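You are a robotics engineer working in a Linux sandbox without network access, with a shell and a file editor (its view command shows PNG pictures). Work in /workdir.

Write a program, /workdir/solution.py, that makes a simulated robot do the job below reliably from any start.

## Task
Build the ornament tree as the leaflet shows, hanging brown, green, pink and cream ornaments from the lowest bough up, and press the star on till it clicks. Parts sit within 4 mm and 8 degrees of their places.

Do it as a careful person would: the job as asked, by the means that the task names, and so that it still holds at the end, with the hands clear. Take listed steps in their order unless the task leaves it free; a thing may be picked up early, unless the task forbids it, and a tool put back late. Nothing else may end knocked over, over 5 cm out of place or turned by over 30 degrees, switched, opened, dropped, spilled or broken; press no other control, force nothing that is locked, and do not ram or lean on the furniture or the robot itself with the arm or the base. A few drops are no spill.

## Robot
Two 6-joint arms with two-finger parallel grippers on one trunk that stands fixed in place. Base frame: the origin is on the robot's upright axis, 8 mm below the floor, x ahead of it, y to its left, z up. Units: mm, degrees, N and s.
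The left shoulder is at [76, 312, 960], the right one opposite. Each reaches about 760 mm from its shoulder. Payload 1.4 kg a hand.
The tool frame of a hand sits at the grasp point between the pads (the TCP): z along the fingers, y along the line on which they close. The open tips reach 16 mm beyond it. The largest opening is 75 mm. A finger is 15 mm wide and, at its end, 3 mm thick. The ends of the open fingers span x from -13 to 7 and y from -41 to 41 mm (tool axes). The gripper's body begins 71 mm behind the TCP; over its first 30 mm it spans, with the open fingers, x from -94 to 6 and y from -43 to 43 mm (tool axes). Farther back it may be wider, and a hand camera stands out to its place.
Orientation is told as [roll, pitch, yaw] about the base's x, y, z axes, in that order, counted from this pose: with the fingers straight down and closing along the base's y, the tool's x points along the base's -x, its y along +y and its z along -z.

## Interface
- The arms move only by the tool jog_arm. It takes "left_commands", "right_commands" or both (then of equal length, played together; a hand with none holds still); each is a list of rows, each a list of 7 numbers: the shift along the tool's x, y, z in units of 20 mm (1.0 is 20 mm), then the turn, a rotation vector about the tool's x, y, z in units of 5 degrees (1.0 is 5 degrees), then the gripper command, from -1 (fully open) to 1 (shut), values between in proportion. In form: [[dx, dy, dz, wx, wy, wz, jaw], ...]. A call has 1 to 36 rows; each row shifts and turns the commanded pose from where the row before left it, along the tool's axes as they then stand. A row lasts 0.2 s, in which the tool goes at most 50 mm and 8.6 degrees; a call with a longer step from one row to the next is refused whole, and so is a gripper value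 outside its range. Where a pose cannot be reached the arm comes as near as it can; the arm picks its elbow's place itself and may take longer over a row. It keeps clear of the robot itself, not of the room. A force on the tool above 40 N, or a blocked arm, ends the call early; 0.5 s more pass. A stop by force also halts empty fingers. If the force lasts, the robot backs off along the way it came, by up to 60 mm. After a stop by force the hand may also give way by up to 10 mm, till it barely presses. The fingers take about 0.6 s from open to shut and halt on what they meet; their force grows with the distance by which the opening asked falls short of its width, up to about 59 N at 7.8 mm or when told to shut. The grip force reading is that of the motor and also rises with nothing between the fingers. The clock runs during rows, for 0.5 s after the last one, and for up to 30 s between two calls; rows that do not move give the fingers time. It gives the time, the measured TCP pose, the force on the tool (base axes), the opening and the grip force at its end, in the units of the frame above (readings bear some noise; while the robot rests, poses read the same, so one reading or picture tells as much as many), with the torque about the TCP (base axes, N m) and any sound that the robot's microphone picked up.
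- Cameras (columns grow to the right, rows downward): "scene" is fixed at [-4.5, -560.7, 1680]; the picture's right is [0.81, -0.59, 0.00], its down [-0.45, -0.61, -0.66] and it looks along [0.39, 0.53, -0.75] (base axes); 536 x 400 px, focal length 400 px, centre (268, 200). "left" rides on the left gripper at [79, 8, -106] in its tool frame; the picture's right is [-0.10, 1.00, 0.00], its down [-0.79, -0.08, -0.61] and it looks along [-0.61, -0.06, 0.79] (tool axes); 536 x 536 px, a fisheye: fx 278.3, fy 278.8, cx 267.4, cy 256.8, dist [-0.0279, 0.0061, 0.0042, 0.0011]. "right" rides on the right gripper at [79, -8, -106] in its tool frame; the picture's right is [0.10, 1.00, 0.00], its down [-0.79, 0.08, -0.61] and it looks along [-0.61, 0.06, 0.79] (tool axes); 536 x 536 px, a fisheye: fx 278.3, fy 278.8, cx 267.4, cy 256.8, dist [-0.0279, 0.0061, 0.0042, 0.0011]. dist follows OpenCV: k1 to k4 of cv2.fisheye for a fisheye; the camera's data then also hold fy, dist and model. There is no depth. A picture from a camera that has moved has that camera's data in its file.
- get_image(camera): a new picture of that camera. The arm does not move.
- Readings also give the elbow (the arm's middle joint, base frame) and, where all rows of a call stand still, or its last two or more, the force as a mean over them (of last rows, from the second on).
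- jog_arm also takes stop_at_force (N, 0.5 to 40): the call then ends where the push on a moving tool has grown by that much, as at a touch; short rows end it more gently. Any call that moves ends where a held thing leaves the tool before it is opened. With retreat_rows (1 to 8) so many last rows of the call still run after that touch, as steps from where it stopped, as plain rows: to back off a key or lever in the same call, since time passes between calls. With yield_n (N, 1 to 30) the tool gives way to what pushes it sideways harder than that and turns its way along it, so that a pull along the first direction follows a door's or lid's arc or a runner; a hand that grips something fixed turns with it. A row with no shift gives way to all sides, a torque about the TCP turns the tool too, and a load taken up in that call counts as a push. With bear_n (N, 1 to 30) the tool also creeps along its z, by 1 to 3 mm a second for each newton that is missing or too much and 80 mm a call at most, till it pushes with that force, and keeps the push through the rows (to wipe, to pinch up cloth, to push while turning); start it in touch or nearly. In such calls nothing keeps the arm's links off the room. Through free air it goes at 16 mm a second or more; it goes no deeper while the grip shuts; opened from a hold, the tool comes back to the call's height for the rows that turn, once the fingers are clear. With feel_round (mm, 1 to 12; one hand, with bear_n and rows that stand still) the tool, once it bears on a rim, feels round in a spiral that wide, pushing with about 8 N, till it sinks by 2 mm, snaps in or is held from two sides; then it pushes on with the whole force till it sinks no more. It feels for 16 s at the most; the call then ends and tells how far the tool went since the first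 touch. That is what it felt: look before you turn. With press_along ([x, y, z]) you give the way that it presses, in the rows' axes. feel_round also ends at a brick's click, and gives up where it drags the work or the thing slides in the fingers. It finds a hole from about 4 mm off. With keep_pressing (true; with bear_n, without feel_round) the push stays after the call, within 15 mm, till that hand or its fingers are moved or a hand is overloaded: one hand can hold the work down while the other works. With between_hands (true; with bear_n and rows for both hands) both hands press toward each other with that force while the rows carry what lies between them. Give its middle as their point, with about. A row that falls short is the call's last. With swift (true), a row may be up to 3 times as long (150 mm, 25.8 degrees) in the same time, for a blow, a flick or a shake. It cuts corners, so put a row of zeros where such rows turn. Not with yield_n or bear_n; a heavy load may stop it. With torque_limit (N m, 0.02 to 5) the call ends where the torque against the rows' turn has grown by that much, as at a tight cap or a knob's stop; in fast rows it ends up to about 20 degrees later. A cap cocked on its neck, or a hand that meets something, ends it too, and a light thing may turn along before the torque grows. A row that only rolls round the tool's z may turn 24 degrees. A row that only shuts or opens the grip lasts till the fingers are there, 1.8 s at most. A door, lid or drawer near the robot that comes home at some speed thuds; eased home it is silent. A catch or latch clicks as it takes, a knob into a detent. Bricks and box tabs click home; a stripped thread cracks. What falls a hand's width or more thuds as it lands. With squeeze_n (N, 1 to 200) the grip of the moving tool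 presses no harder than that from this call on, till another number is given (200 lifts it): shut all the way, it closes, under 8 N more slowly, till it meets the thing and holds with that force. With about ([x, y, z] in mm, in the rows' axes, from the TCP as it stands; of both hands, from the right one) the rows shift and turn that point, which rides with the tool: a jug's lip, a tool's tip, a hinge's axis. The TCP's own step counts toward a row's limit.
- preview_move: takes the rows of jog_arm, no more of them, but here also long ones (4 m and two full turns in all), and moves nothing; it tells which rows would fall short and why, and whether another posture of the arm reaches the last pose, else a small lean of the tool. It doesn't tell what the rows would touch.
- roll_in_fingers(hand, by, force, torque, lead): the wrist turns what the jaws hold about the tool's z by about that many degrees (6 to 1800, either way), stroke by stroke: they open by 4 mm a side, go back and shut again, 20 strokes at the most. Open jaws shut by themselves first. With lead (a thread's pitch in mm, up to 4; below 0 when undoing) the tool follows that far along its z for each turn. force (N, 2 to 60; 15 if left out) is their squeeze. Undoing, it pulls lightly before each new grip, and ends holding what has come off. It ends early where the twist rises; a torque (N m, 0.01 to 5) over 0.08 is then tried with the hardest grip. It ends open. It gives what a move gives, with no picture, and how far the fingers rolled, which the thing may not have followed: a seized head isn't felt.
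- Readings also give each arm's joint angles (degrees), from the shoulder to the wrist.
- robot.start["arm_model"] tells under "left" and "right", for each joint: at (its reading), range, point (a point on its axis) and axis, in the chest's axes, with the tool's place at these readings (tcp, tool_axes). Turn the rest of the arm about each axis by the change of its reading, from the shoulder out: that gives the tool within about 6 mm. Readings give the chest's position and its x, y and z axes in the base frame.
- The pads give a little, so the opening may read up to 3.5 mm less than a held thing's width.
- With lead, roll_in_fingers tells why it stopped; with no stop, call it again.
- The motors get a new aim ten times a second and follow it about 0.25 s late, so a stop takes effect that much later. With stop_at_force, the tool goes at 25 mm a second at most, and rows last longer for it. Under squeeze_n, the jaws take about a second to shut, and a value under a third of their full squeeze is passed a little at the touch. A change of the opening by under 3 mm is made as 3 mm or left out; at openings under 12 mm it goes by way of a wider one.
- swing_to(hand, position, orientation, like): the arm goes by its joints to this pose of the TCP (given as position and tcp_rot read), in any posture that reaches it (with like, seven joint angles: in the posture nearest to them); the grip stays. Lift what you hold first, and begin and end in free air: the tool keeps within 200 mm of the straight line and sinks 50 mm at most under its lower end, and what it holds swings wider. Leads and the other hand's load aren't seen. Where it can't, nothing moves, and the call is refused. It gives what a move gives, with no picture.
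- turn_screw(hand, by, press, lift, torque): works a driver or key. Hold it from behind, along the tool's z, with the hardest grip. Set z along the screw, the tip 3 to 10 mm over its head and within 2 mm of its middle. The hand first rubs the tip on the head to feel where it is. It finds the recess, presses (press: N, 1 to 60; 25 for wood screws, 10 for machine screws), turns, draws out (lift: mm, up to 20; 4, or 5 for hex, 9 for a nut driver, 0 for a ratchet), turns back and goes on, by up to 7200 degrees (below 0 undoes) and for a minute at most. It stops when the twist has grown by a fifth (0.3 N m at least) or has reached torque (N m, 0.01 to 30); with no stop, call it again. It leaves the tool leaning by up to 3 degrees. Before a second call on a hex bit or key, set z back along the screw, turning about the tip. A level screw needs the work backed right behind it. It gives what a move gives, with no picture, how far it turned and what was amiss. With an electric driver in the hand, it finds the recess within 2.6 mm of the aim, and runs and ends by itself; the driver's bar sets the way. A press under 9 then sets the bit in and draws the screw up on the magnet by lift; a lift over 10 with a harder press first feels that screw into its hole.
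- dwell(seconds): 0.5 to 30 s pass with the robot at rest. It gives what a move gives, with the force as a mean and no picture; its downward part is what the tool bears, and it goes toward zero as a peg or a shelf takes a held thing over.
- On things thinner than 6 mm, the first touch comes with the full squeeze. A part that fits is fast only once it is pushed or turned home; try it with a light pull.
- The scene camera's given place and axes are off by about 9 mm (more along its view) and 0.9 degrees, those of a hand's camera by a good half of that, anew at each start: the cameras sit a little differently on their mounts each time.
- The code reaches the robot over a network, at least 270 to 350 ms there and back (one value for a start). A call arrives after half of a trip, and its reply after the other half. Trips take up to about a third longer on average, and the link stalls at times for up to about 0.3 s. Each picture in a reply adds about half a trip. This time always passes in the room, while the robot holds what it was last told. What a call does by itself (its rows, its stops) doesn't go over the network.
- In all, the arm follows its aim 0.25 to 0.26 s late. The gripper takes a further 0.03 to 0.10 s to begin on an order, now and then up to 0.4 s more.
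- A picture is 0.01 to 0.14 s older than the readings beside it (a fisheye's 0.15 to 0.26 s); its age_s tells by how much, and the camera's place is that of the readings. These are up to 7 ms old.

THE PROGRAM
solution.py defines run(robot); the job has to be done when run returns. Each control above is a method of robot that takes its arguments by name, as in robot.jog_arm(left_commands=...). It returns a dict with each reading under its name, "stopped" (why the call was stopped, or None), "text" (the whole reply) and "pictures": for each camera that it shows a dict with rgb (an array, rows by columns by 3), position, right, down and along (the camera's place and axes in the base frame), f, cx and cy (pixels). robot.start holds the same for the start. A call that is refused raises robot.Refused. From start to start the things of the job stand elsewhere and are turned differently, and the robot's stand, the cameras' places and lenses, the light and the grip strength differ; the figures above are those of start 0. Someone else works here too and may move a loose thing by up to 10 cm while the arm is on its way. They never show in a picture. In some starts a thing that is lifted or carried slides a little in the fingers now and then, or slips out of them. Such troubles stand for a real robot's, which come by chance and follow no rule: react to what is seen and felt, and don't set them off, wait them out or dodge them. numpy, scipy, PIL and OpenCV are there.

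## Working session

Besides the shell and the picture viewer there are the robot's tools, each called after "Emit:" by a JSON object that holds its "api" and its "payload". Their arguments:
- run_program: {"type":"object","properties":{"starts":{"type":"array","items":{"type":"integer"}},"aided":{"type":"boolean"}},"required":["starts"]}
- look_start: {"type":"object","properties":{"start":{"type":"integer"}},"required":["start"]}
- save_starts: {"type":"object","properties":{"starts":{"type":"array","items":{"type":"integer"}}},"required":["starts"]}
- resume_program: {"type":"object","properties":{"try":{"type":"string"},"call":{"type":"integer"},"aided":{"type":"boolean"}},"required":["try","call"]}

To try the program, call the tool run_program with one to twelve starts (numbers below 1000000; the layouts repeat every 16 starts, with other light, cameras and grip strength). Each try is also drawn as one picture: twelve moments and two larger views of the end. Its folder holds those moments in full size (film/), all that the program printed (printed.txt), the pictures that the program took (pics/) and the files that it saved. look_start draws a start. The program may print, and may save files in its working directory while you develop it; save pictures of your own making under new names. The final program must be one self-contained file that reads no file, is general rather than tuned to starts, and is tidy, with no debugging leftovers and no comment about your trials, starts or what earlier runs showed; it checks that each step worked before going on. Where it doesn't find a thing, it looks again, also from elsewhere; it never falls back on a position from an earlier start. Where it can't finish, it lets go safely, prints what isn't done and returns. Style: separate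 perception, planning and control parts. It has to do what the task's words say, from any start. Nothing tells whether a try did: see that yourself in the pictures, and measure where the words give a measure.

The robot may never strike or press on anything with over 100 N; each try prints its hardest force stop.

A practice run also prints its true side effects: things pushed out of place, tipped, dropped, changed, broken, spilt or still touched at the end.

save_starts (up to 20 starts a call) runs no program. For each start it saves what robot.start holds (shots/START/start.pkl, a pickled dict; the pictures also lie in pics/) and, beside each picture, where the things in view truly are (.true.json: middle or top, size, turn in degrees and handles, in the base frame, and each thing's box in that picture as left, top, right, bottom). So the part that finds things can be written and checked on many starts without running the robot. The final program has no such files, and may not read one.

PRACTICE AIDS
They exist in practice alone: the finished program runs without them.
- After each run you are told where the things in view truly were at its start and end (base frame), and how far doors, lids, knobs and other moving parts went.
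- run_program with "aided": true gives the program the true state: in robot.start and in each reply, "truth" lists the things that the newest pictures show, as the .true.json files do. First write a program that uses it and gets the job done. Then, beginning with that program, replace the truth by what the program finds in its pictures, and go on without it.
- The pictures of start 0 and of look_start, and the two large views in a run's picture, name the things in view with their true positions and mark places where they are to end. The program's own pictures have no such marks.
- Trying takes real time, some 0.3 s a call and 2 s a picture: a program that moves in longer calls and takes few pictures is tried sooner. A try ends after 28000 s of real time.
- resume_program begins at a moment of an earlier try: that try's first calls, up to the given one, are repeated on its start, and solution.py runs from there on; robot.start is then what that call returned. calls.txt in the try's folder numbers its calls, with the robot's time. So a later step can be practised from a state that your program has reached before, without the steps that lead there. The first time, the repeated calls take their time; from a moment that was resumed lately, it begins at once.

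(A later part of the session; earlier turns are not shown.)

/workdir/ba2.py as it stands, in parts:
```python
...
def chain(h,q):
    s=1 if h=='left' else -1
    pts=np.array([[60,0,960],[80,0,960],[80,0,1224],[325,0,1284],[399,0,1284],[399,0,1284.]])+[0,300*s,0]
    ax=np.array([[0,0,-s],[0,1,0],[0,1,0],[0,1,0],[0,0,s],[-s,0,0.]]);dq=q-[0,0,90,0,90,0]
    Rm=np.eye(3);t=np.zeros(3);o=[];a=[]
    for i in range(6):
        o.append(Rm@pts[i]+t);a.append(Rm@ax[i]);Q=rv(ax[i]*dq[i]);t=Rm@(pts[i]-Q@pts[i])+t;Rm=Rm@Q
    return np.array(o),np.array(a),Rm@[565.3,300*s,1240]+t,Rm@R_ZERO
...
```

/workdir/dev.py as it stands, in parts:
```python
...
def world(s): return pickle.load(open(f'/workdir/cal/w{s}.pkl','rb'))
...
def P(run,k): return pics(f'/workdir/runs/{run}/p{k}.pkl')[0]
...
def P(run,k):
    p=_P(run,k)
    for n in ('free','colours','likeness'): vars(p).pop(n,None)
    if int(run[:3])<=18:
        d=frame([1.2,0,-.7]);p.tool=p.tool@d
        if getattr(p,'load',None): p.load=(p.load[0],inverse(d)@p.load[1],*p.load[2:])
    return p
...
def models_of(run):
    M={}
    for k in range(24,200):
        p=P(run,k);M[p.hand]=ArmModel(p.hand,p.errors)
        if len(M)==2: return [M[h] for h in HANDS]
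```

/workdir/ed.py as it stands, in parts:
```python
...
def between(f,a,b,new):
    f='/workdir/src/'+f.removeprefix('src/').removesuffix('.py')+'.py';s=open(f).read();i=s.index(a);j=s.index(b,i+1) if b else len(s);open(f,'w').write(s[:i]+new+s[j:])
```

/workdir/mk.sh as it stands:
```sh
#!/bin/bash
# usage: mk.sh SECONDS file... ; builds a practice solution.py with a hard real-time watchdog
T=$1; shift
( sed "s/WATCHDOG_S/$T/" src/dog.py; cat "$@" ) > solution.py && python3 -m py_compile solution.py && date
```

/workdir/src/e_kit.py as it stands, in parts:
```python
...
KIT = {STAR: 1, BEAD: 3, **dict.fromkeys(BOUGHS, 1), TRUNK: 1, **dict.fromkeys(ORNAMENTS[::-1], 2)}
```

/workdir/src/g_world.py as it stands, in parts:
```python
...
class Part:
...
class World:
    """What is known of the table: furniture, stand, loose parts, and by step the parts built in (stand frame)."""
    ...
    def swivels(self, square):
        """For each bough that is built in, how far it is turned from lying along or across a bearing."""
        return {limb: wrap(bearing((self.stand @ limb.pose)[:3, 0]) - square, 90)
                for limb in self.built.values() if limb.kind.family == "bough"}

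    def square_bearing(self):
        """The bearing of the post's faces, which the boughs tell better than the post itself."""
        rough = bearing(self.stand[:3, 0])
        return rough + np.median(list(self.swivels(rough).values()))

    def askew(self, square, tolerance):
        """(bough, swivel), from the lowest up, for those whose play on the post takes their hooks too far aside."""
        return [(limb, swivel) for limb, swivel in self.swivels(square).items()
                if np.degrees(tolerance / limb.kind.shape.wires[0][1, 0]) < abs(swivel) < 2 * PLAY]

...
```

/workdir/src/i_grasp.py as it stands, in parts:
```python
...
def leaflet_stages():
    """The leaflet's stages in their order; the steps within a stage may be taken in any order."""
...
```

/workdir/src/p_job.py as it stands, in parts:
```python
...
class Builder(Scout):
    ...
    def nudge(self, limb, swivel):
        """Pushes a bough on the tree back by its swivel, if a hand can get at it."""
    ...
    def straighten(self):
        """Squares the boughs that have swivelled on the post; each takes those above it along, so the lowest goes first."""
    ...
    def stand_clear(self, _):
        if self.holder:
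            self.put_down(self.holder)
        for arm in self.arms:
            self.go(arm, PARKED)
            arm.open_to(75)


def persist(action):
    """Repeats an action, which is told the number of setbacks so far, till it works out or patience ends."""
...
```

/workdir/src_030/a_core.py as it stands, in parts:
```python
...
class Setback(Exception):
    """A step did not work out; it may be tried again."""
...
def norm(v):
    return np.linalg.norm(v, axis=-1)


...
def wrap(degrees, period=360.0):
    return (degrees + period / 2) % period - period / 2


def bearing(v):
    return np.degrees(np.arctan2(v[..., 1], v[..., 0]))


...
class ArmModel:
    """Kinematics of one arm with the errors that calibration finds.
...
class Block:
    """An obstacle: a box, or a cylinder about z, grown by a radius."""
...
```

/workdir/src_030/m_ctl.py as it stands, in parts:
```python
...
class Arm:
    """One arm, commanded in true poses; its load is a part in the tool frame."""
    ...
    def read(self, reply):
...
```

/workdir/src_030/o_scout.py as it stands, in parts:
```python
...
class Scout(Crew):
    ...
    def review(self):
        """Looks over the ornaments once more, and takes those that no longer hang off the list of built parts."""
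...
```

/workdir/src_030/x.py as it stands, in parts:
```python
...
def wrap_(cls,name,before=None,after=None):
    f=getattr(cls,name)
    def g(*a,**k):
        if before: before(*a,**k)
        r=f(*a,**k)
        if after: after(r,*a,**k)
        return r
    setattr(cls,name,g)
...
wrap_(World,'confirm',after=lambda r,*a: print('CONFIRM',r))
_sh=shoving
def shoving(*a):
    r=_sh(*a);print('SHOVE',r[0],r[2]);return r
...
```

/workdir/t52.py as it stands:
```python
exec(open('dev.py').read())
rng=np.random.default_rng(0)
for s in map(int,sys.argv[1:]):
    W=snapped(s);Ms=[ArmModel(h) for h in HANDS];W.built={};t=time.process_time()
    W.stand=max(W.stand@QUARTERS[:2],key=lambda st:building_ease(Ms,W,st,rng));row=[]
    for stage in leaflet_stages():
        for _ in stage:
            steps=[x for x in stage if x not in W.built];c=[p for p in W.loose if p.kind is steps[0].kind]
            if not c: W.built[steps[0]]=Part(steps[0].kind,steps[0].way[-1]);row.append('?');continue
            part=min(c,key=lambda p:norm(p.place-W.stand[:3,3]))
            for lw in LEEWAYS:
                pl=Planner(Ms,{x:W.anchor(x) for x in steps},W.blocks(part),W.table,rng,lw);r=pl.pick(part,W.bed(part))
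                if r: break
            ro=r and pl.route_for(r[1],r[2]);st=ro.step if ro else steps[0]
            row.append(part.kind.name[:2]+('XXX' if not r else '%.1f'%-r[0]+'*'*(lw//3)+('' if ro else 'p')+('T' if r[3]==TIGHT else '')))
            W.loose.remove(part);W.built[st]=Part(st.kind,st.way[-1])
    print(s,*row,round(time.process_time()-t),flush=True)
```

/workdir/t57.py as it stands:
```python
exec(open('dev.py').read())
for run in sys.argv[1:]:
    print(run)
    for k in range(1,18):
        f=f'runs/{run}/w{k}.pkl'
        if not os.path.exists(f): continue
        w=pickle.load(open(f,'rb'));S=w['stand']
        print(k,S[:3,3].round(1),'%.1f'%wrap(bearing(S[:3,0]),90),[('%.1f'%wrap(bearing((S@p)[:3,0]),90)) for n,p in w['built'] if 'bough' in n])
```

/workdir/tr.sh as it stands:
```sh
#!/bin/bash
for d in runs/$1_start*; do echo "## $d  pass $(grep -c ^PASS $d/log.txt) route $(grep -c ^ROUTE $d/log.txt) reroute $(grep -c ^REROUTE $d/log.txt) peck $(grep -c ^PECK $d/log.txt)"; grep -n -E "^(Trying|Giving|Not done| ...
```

```bash
cd /workdir && cat src/y4.py; ls *.py | tr '\n' ' '; for s in 030_start67 030_start72 028_start51 030_start108; do tail -n 4 runs/$s/calls.txt | cut -c1-150; python3 t57.py $s | tail -n 2; done; cat src/dog.py
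```

```text
import numpy as np
from scipy.spatial.transform import Rotation as R
np.set_printoptions(precision=1,suppress=True)
def run(robot):
    S=dict(r=robot.start,jaw=1.);rng=np.random.default_rng(0)
    def axes(): return R.from_euler('xyz',S['r']['right_tcp_rot'],degrees=True).as_matrix()@np.diag([-1.,1,-1])
    def pos(): return np.array(S['r']['right_position'])
    def mv(d,w=(0,0,0),n=4,**o):
        A=axes();S['r']=robot.jog_arm(right_commands=[[*(A.T@d/20/n),*(A.T@w/5/n),S['jaw']]]*n,**o)
    def to(p,A):
        for g in (1,.7): mv(g*(p-pos()),g*R.from_matrix(A@axes().T).as_rotvec(degrees=True))
    def jaw(w,**o): S['jaw']=1-w/37.5;mv(np.zeros(3),n=1,**o)
    def tr():
        T=robot.get_image(camera='scene')['truth']
        if not any('pink' in t['name'] and abs(t['centre'][1]-77)<25 for t in T): T=T+robot.get_image(camera='right')['truth']
        b=[t for t in T if t['name'].startswith('short fir')]
        if b: S['b']=b[0]
        b=S['b'];t=min((t for t in T if 'pink' in t['name']),key=lambda t:np.linalg.norm(np.subtract(t['centre'],[523,77,892])))
        y=(b['yaw']+119+90)%180-90-119;S['B']=B=R.from_euler('z',y,degrees=True).as_matrix()
        return B.T@(np.array(t['centre'])-b['centre'])-[72.4,0,-37],(t['yaw']-y+90)%180-90,t['tilt']
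    print('held',*tr());mv(np.array([-1.6,.4,-12.4]),n=5);print('low',*tr());P0,A0=pos()-S['B']@tr()[0],axes()
    jaw(55.4)
    for _ in range(10): print('  ',*tr())
    jaw(75)
    for d in (1,1,2,2,3,5,5,10,10,20): robot.dwell(seconds=d);print('  dwell',d,*tr())
    for k in range(36):
        to(P0,A0);jaw(0,squeeze_n=4.);mv(np.array([0,0,9.]));c,y,t=tr()
        off=rng.uniform([-3,-4.5,-1.5],[3,4.5,5]);yaw=rng.uniform(-8,8)
        mv(S['B']@((off-c)*[1,1,0]),np.array([0,0,yaw-y]));mv((off-c)*[0,0,1]);pre=tr()
        jaw(55.4);robot.dwell(seconds=1);jaw(75);to(P0,A0);robot.dwell(seconds=25);a=tr();robot.dwell(seconds=.7);b=tr()
        print('T',k,'want',off,round(yaw),'pre',*pre,'post',*a,b[1:])
ba0.py ba1.py ba1b.py ba2.py ba2b.py dev.py dev030.py dm.py ed.py fin.py kin.py mkcal.py mkfind.py mkworld.py mont.py shp.py solution.py t1.py t10.py t11.py t12.py t13.py t14.py t15.py t16.py t17.py t18.py t19.py t2.py t20.py t21.py t22.py t23.py t24.py t3.py t4.py t5.py t52.py t52o.py t53.py t54.py t55.py t56.py t57.py t58.py t59.py t6.py t60.py t61.py t62.py t63.py t7.py t8.py t9.py 808 2311.5 s jog_arm
809 2312.8 s jog_arm
810 2314.1 s jog_arm
811 2315.7 s jog_arm
16 [445.2  11.4 977.8] -20.0 ['-17.3', '-19.7', '-19.2', '-19.6']
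17 [444.1   8.4 977. ] -20.7 ['-17.8', '-20.5', '-17.9', '-20.3']
860 2568.5 s jog_arm
861 2569.9 s jog_arm
862 2571.1 s jog_arm
863 2572.6 s jog_arm
16 [340.5 217.5 986.3] 5.4 ['3.7', '5.6', '5.4', '5.8']
17 [340.8 214.9 986. ] 5.9 ['4.6', '6.1', '6.7', '6.2']
900 2459.8 s jog_arm
901 2461.1 s jog_arm
902 2462.3 s jog_arm
903 2463.8 s jog_arm
16 [444.   14.6 974.9] -15.1 ['-14.1', '-18.7', '-15.4', '-18.1']
17 [444.8  12.5 974.4] -15.8 ['-16.0', '-18.6', '-18.2', '-19.1']
935 2590.5 s jog_arm
936 2591.9 s jog_arm
937 2593.2 s jog_arm
938 2594.8 s jog_arm
16 [520.6 194.3 984.4] -24.3 ['-23.8', '-23.9', '-24.6', '-23.0']
17 [523.5 193.5 984.2] -23.9 ['-22.3', '-22.4', '-24.6', '-22.6']
import faulthandler as _fh, sys as _sys
_fh.dump_traceback_later(WATCHDOG_S, exit=True, file=open('watchdog.txt','w'))
_sys.stdout=open('log.txt','w',buffering=1)
```

```bash
cd /workdir && cat > /tmp/e.py <<'EOF'
from ed import *
between('p_job','    def straighten(self):','    def choose_turn','''    def straighten(self):
        """Squares swivelled boughs, the lowest first as each takes those above it along; tells whether all lie square."""
        square = self.world.square_bearing()
        for _ in range(5):
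            if askew := self.world.askew(square, 0.6 * TOLERANCE):
                persist(lambda _: self.nudge(*askew[0]))
                persist(lambda _: self.review())
        return not self.world.askew(square, TOLERANCE)

''')
between('p_job','''        for _ in range(3):
            if any(map(self.undone, stages)):''','    def stand_clear','''        for _ in range(3):
            for stage in stages:
                persist(partial(self.complete, stage))
            persist(lambda _: self.review())
            if self.straighten() and not any(map(self.undone, stages)):
                return
        raise Setback("the boughs and ornaments do not stay in their places")

''')
EOF
PYTHONPATH=. python3 /tmp/e.py
python3 - <<'EOF'
s=open('/workdir/src/x.py').read()
s=s.replace("_sh=shoving\n","""wrap_(Builder,'nudge',lambda s,l,w: print('NUDGE',l.kind.name,round(w,1)))
wrap_(Scout,'review',after=lambda r,s: print('REVIEW',len(s.world.built),np.array(list(s.world.swivels(0).values())).round(1),round(wrap(bearing(s.world.stand[:3,0]),90),1)))
_sh=shoving
""")
open('/workdir/src/x.py','w').write(s)
EOF
sed -i 's/NOWAY|SHOVE|/NOWAY|SHOVE|NUDGE|REVIEW|/' tr.sh
cat > mkres.py <<'EOF'
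# python3 mkres.py RUN K body.py > /tmp/res.py : practice run() that restores the state of a try, then calls body(builder, robot)
exec(open('dev.py').read())
run,k=sys.argv[1],int(sys.argv[2])
Ms=models_of(run);mt={}
for j in range(30):
    p=P(run,j);mt[p.hand]=p.mount if hasattr(p,'mount') else None
data=dict(w=pickle.load(open(f'runs/{run}/w{k}.pkl','rb')),errors=[m.errors for m in Ms],mount=mt)
print(f'DATA=pickle.loads({pickle.dumps(data)!r})')
print('''
def _init(self,robot,hand):
    self.robot,self.hand=robot,hand;self.nominal=ArmModel(hand);self.model=ArmModel(hand,DATA['errors'][hand=='right']);self.mount=DATA['mount'][hand]
    self.jaw,self.load,self.grasp,self.clicked=-1.0,None,None,False;self.read(robot.start);self.aim,self.lead=self.stated,np.zeros(6)
Arm.__init__=_init
def _run(robot):
    KINDS={k.name:k for k in KIT};w=DATA['w'];W=World.__new__(World);W.stand=w['stand'];W.height=w['height'];W.mirages=[]
    mk=lambda ds:[Block(**d) for d in ds];W.fixtures,W.boards=map(mk,w['blocks']);W.table,W.leaflet=W.fixtures[:2]
    W.loose=[Part(KINDS[n],p) for n,p in w['loose']];W.stages=leaflet_stages();S=list(itertools.chain(*W.stages));W.built={}
    for n,p in w['built']: W.built[min((s for s in S if s.kind.name==n),key=lambda s:norm((s.way[-1]-p)[:3,3]))]=Part(KINDS[n],p)
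    B=Builder(robot);B.world=W;body(B,robot)
''')
print(open(sys.argv[3]).read())
EOF
cat > src/y5.py <<'EOF'
def body(B,robot):
    def tr(tag):
        T=robot.get_image(camera='scene')['truth'];g=lambda n:[round(float(wrap(t['yaw'],90)),1) for t in T if n in t['name']]
        print('TRUTH',tag,'stand',g('stand'),'boughs',[(t['name'][:7],round(float(wrap(t['yaw'],90)),1)) for t in T if 'fir' in t['name']],'orn',g('ball')+g('drop'))
    wrap_(Builder,'nudge',after=lambda *a: tr('nudged'))
    tr('start');B.review();print('SQUARE',B.straighten());tr('end')
    rng=np.random.default_rng(1)
    for k in (0,1,0,2):
        limb=list(B.world.swivels(0))[k];print('PERTURB');B.nudge(limb,rng.choice([-3,3]));B.review();print('SQUARE',B.straighten());tr('end')
    B.stand_clear(0)
EOF
sed -n 1,60p src/b_cam.py | grep -n "mount" 
```

```text
(no output)
```

```bash
cd /workdir && grep -n "mount" src/b_cam.py src/a_core.py | head
```

```text
src/b_cam.py:73:    def __init__(self, hand, data, mount, opening, model):
src/b_cam.py:74:        self.hand, self.mount, self.opening = hand, mount, opening
src/b_cam.py:78:        self.readings = ArmModel(hand).solve(stated_camera(data) @ inverse(mount))
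src/b_cam.py:83:        self.pose = self.tool @ nudged(self.mount, model.error["mount"])
src/a_core.py:156:        "mount": ([0] * 6, [5, 3, 6, 0.6, 0.6, 0.6]),
```

```bash
cd /workdir && python3 mkres.py 030_start72 17 src/y5.py > /tmp/res.py && ./mk.sh 4000 src/[a-z]_*.py src/x.py /tmp/res.py
```

```text
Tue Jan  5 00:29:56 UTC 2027
```

Emit:
{"api": "resume_program", "payload": {"try": "030_start72", "call": 863, "aided": true}}

```text
start 72: the program ran to its end; ended at 3119 s after 136 calls; force stops 0; side effects: none; picture: runs/031_start72/film.png
truly, at the start (base frame, mm): ornament tree stand middle [339.0, 218.0, 877.0], turned -167.0 degrees; turned trunk middle [195.0, -119.0, 799.0], turned -102.0 degrees; longest fir bough middle [505.0, 538.0, 781.0], turned -95.0 degrees; little brown paper ball middle [248.0, 121.0, 766.0], turned 130.0 degrees; little brown paper ball middle [213.0, -63.0, 805.0], turned -113.0 degrees; trunk bead middle [247.0, -180.0, 784.0], turned -113.0 degrees; long fir bough middle [442.0, 543.0, 781.0], turned -95.0 degrees; little green paper ball middle [312.0, -18.0, 805.0], turned -113.0 degrees; little green paper ball middle [281.0, -91.0, 805.0], turned -113.0 degrees; trunk bead middle [306.0, -205.0, 784.0], turned -113.0 degrees; short fir bough middle [380.0, 549.0, 781.0], turned -95.0 degrees; little pink paper drop middle [380.0, -46.0, 805.0], turned -113.0 degrees; little pink paper drop middle [350.0, -120.0, 805.0], turned -113.0 degrees; trunk bead middle [366.0, -230.0, 784.0], turned -113.0 degrees; shortest fir bough middle [322.0, 610.0, 781.0], turned -95.0 degrees; little cream paper drop middle [449.0, -75.0, 805.0], turned -113.0 degrees
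truly, at the end (base frame, mm): ornament tree stand middle [339.0, 215.0, 877.0], turned -173.0 degrees; turned trunk middle [338.0, 215.0, 803.0], turned 7.0 degrees; longest fir bough middle [339.0, 215.0, 842.0], turned -176.0 degrees; little brown paper ball middle [448.0, 222.0, 805.0], turned -176.0 degrees; little brown paper ball middle [229.0, 208.0, 805.0], turned -176.0 degrees; trunk bead middle [339.0, 215.0, 865.0], turned -176.0 degrees; long fir bough middle [339.0, 215.0, 889.0], turned 94.0 degrees; little green paper ball middle [331.0, 307.0, 852.0], turned -85.0 degrees; little green paper ball middle [347.0, 124.0, 852.0], turned -85.0 degrees; trunk bead middle [339.0, 215.0, 912.0], turned -86.0 degrees; short fir bough middle [339.0, 215.0, 936.0], turned -176.0 degrees; little pink paper drop middle [267.0, 211.0, 899.0], turned 4.0 degrees; little pink paper drop middle [410.0, 220.0, 899.0], turned 4.0 degrees; trunk bead middle [339.0, 215.0, 959.0], turned -86.0 degrees; shortest fir bough middle [339.0, 215.0, 983.0], turned 95.0 degrees; little cream paper drop middle [335.0, 269.0, 946.0], turned -86.0 degrees
```

```bash
cd /workdir; grep -E "^(TRUTH|NUDGE|REVIEW|SQUARE|PERTURB|Trying|Giving|!!)" runs/031_start72/log.txt | cut -c1-230; grep -n -A14 "^NUDGE" runs/031_start72/log.txt | head -40 | cut -c1-200
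```

```text
TRUTH start stand [7.0] boughs [('longest', 5.0), ('long fi', 7.0), ('short f', 7.0), ('shortes', 7.0)] orn [3.0, 4.0, 8.0, 8.0, 6.0, 7.0, 5.0]
REVIEW 17 [4.6 6.5 6.6 5.8] 6.2
NUDGE longest bough -1.6
TRUTH nudged stand [7.0] boughs [('longest', 6.0), ('long fi', 9.0), ('short f', 8.0), ('shortes', 8.0)] orn [5.0, 6.0, 10.0, 9.0, 8.0, 8.0, 7.0]
REVIEW 17 [5.6 8.  7.6 7.8] 7.4
NUDGE long bough 1.8
TRUTH nudged stand [7.0] boughs [('longest', 6.0), ('long fi', 6.0), ('short f', 5.0), ('shortes', 5.0)] orn [5.0, 6.0, 7.0, 6.0, 5.0, 5.0, 4.0]
REVIEW 17 [6.2 4.5 5.1 4.3] 4.6
NUDGE long bough -1.7
TRUTH nudged stand [7.0] boughs [('longest', 6.0), ('long fi', 7.0), ('short f', 7.0), ('shortes', 7.0)] orn [5.0, 6.0, 8.0, 8.0, 6.0, 6.0, 5.0]
REVIEW 17 [6.8 6.4 6.7 5.6] 6.5
SQUARE True
TRUTH end stand [7.0] boughs [('longest', 6.0), ('long fi', 7.0), ('short f', 7.0), ('shortes', 7.0)] orn [5.0, 6.0, 8.0, 8.0, 6.0, 6.0, 5.0]
PERTURB
NUDGE longest bough -3
TRUTH nudged stand [7.0] boughs [('longest', 9.0), ('long fi', 9.0), ('short f', 8.0), ('shortes', 8.0)] orn [8.0, 8.0, 10.0, 10.0, 8.0, 8.0, 7.0]
REVIEW 17 [8.7 8.3 8.2 7.4] 8.3
SQUARE True
TRUTH end stand [7.0] boughs [('longest', 9.0), ('long fi', 9.0), ('short f', 8.0), ('shortes', 8.0)] orn [8.0, 8.0, 10.0, 10.0, 8.0, 8.0, 7.0]
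PERTURB
NUDGE long bough 3
TRUTH nudged stand [7.0] boughs [('longest', 6.0), ('long fi', 6.0), ('short f', 6.0), ('shortes', 6.0)] orn [6.0, 6.0, 7.0, 7.0, 5.0, 5.0, 4.0]
REVIEW 17 [6.7 5.9 5.4 5. ] 6.1
SQUARE True
TRUTH end stand [7.0] boughs [('longest', 6.0), ('long fi', 6.0), ('short f', 6.0), ('shortes', 6.0)] orn [6.0, 6.0, 7.0, 7.0, 5.0, 5.0, 4.0]
PERTURB
NUDGE longest bough 3
TRUTH nudged stand [7.0] boughs [('longest', 4.0), ('long fi', 4.0), ('short f', 4.0), ('shortes', 4.0)] orn [3.0, 4.0, 5.0, 5.0, 4.0, 4.0, 3.0]
REVIEW 17 [3.7 3.5 3.8 4. ] 4.6
SQUARE True
TRUTH end stand [7.0] boughs [('longest', 4.0), ('long fi', 4.0), ('short f', 4.0), ('shortes', 4.0)] orn [3.0, 4.0, 5.0, 5.0, 4.0, 4.0, 3.0]
PERTURB
NUDGE short bough 3
TRUTH nudged stand [7.0] boughs [('longest', 4.0), ('long fi', 4.0), ('short f', 4.0), ('shortes', 5.0)] orn [4.0, 4.0, 5.0, 5.0, 4.0, 4.0, 4.0]
REVIEW 17 [4.4 3.3 4.2 4.3] 4.5
SQUARE True
TRUTH end stand [7.0] boughs [('longest', 4.0), ('long fi', 4.0), ('short f', 4.0), ('shortes', 5.0)] orn [4.0, 4.0, 5.0, 5.0, 4.0, 4.0, 4.0]
47:NUDGE longest bough -1.6
48-  2618 r n1  [ 221.5 -429.1 1100.9] lead [ 0.3 -0.5  0.5 -0.  -0.  -0.4] F [ 0.  0. -1.] w 11.9 
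49-  2622 l n12  [ 216.4  431.5 1102.8] lead [-0.9 -0.9 -1.1  0.3 -0.1  0.1] F [-1.  0. -1.] w 74.8 
50-  2628 r n27  [423.5 153.3 837.9] lead [ 3.1 -1.3  0.3 -0.   0.3 -0.1] F [ 1. -1.  1.] w 11.9 
51-shot 8 nudge 0.52 walnut0.62 fir0.37 wood0.69 wire0.64
52-   rivals [0.57] [0.6 3.4 3.1 0.2 0.6 0.1]
53-  2631 r n7  [421.6 186.6 841.3] lead [ 3.4 -1.6 -1.1  0.1  0.6 -0.5] F [-3. -3.  2.] w 11.9 
54-  2633 r n8  [420.6 201.1 840.7] lead [ 3.1 -1.4 -1.7  0.   0.4 -0.6] F [-3. -2.  3.] w 11.9 
55-  2635 r n6  [425.4 156.9 837.4] lead [ 3.2 -1.9  1.2  0.3 -0.4 -0.4] F [ 2.  2. -3.] w 11.9 
56-TRUTH nudged stand [7.0] boughs [('longest', 6.0), ('long fi', 9.0), ('short f', 8.0), ('shortes', 8.0)] orn [5.0, 6.0, 10.0, 9.0, 8.0, 8.0, 7.0]
57-  2642 r n27  [ 226.9 -430.2 1104.1] lead [-1.8 -0.4 -1.5 -0.2  0.1 -0.4] F [2. 0. 1.] w 11.9 
58-  2644 l n7  [ 232.6  418.6 1048. ] lead [ 0.2 -0.7 -0.1 -0.  -0.2 -0. ] F [ 2. -1.  1.] w 74.8 
59-  2648 l n11  [ 350.6  340.8 1048.1] lead [ 0.  -0.7  0.3 -0.2 -0.3 -0.1] F [-1. -1. -1.] w 74.8 
60-   trip 3 0 top 1048.0 
61-  2652 l n14  [ 194.4  169.1 1048.4] lead [ 0.2 -0.4  0.   0.1 -0.2  0.1] F [-1. -0. -2.] w 74.8 
--
104:NUDGE long bough 1.8
105-  2688 r n1  [ 226.9 -430.2 1104.1] lead [-1.8 -0.4 -1.5 -0.2  0.1 -0.4] F [ 1. -0.  1.] w 11.9 
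106-  2692 l n16  [ 217.8  431.3 1100.4] lead [-1.4  0.5  0.8 -0.2  0.1 -0.1] F [ 0.  0. -1.] w 74.8 
107-  2698 r n23  [409.7 143.4 889.2] lead [ 2.6 -0.6  0.4  0.   0.4 -0.1] F [1. 1. 0.] w 11.9 
108-shot 17 nudge 0.56 walnut0.60 fir0.46 wood0.76 gold0.69 wire0.57
109-   rivals [0.6] [-0.9  1.3  4.2  0.2  0.4  0.2]
110-  2700 r n6  [383.1 142.  894.1] lead [ 2.5 -0.7  1.4  0.  -0.  -0.2] F [ 3.  2. -1.] w 11.9 
111-  2703 r n8  [367.8 140.1 895.8] lead [ 2.8 -0.6  0.6  0.1 -0.1 -0.3] F [ 3.  2. -1.] w 11.9 
112-  2705 r n6  [411.8 143.9 897. ] lead [ 3.5  0.6 -1.   0.   0.2 -0.3] F [-5. -3.  0.] w 11.9 
113-TRUTH nudged stand [7.0] boughs [('longest', 6.0), ('long fi', 6.0), ('short f', 5.0), ('shortes', 5.0)] orn [5.0, 6.0, 7.0, 6.0, 5.0, 5.0, 4.0]
114-  2711 r n23  [ 225.4 -428.5 1100.9] lead [-0.   0.4 -0.5 -0.   0.1 -0.4] F [ 1. -0.  1.] w 11.9 
115-  2714 l n9  [ 292.7  361.9 1052.2] lead [-0.8 -0.5  0.  -0.  -0.4 -0.1] F [-1.  0.  0.] w 74.8 
116-  2717 l n8  [ 237.5  331.5 1058.1] lead [-1.2 -0.8 -0.4 -0.5 -0.1  0.4] F [ 1. -0.  0.] w 74.8 
117-  2721 l n17  [ 349.   356.8 1077.5] lead [ 0.3 -0.3 -0.1  0.2 -0.6  0.1] F [-0. -2. -1.] w 74.8 
118-  2724 l n9  [ 364.8  280.6 1103.5] lead [-0.5  0.6  0.8  0.2 -0.3  0.1] F [-1.  1. -1.] w 74.8 
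--
160:NUDGE long bough -1.7
161-  2756 r n1  [ 225.4 -428.5 1100.9] lead [-0.   0.4 -0.5 -0.   0.1 -0.4] F [ 1. -0.  0.] w 11.9 
162-  2760 l n18  [ 217.1  431.3 1104. ] lead [-1.5  0.5 -1.1 -0.1 -0.   0.2] F [ 2. -0.  1.] w 74.8 
163-   trip 3 0 top 1101.0 
164-  2767 r n29  [274.7 137.7 881.4] lead [ 2.9 -1.   0.5 -0.2 -0.2 -0.4] F [-0. -2.  1.] w 11.9 
165-shot 26 nudge 0.59 walnut0.54 fir0.61 wood0.81 gold0.54 wire0.40
166-   rivals [0.58] [ 1.9  5.6  2.8  0.2  0.5 -0. ]
167-  2770 r n7  [306.6 145.4 886.7] lead [ 4.5 -0.7 -0.9 -0.4  0.1 -0.2] F [-0. -3.  3.] w 11.9 
```

```bash
cd /workdir; (timeout 570 python3 t52.py 12 3 8 1 > /tmp/n1.txt 2>&1 & timeout 570 python3 t52.py 7 13 0 6 > /tmp/n2.txt 2>&1; wait; cat /tmp/old1.txt; echo; cat /tmp/n1.txt /tmp/n2.txt)
```

```text
12 tr4.7T lo11.5p br1.9 br3.3 be3.8p lo9.4p gr1.6 gr6.4p be4.0p sh6.1p pi1.7 pi2.0 be1.7 sh6.1p cr2.1 cr5.7p st4.4p 88
3 tr3.9p lo13.0p br1.2 br7.3p be1.5 lo9.5p gr1.3 gr1.6 be1.3 sh6.4p pi1.4 pi3.8* be1.3 sh6.4p cr1.4 cr6.1p st4.5p 92
8 tr4.4p lo6.6p br3.8 br7.4p be1.7 lo8.0p gr2.0 gr1.7 be1.4 sh5.9p pi1.8 pi2.2 be1.4 sh5.8p cr1.7 cr1.8 st4.2p 97

12 tr4.7T lo11.5p br1.9 br5.5 be4.0p lo9.4p gr1.6 gr6.6p be4.2p sh6.2p pi1.7 pi2.0 be1.7 sh5.9p cr2.1 cr5.8p st4.3p 97
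3 tr3.9p lo12.4p br1.2 br7.6p be1.5 lo8.9p gr1.3 gr1.6 be1.3 sh6.5p pi1.4 pi6.5p be1.3 sh6.5p cr1.4 cr5.9p st4.5p 88
8 tr4.4p lo6.6p br4.0 br7.4p be1.7 lo8.0p gr2.0 gr1.7 be1.4 sh6.0p pi1.8 pi2.2 be1.4 sh5.7p cr1.7 cr1.8 st4.1p 95
1 tr4.2p lo12.5p br1.2 br9.0*p be1.7 lo6.7p gr1.4 gr4.8p be1.4 sh6.2p pi1.6 pi6.0p be1.4 sh6.1p cr1.6 cr5.6p st8.7p 82
7 tr1.5 lo6.4p br3.3p br1.3 be3.1 lo6.4p gr1.3 gr7.3p be3.0 sh5.8p pi1.6 pi1.5 be1.5 sh5.8p cr5.1p cr1.8 st4.7p 110
13 tr1.5 lo10.0p br1.2 br5.0p be1.5 lo6.2p gr1.4 gr3.5p be1.5 sh6.1p pi1.4 pi1.7 be1.5 sh5.9p cr1.5 cr1.7 st4.7p 85
0 tr1.4 lo13.8p br3.0p br1.4 be1.6 lo6.4p gr2.9 gr4.1p be1.6 sh5.9p pi1.5 pi1.6 be1.8 sh6.2p cr1.5 cr5.0p st4.0p 87
6 tr2.8p lo10.0*p br3.0p br1.4 be1.7 lo7.0*p gr1.4 gr3.7p be1.4 sh5.8p pi1.4 pi1.4 be1.4 sh5.9p cr1.4 cr4.4p stXXX 123
```

```bash
cd /workdir && ./mk.sh 7000 src/[a-z]_*.py src/x.py
```

```text
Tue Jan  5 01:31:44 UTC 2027
```

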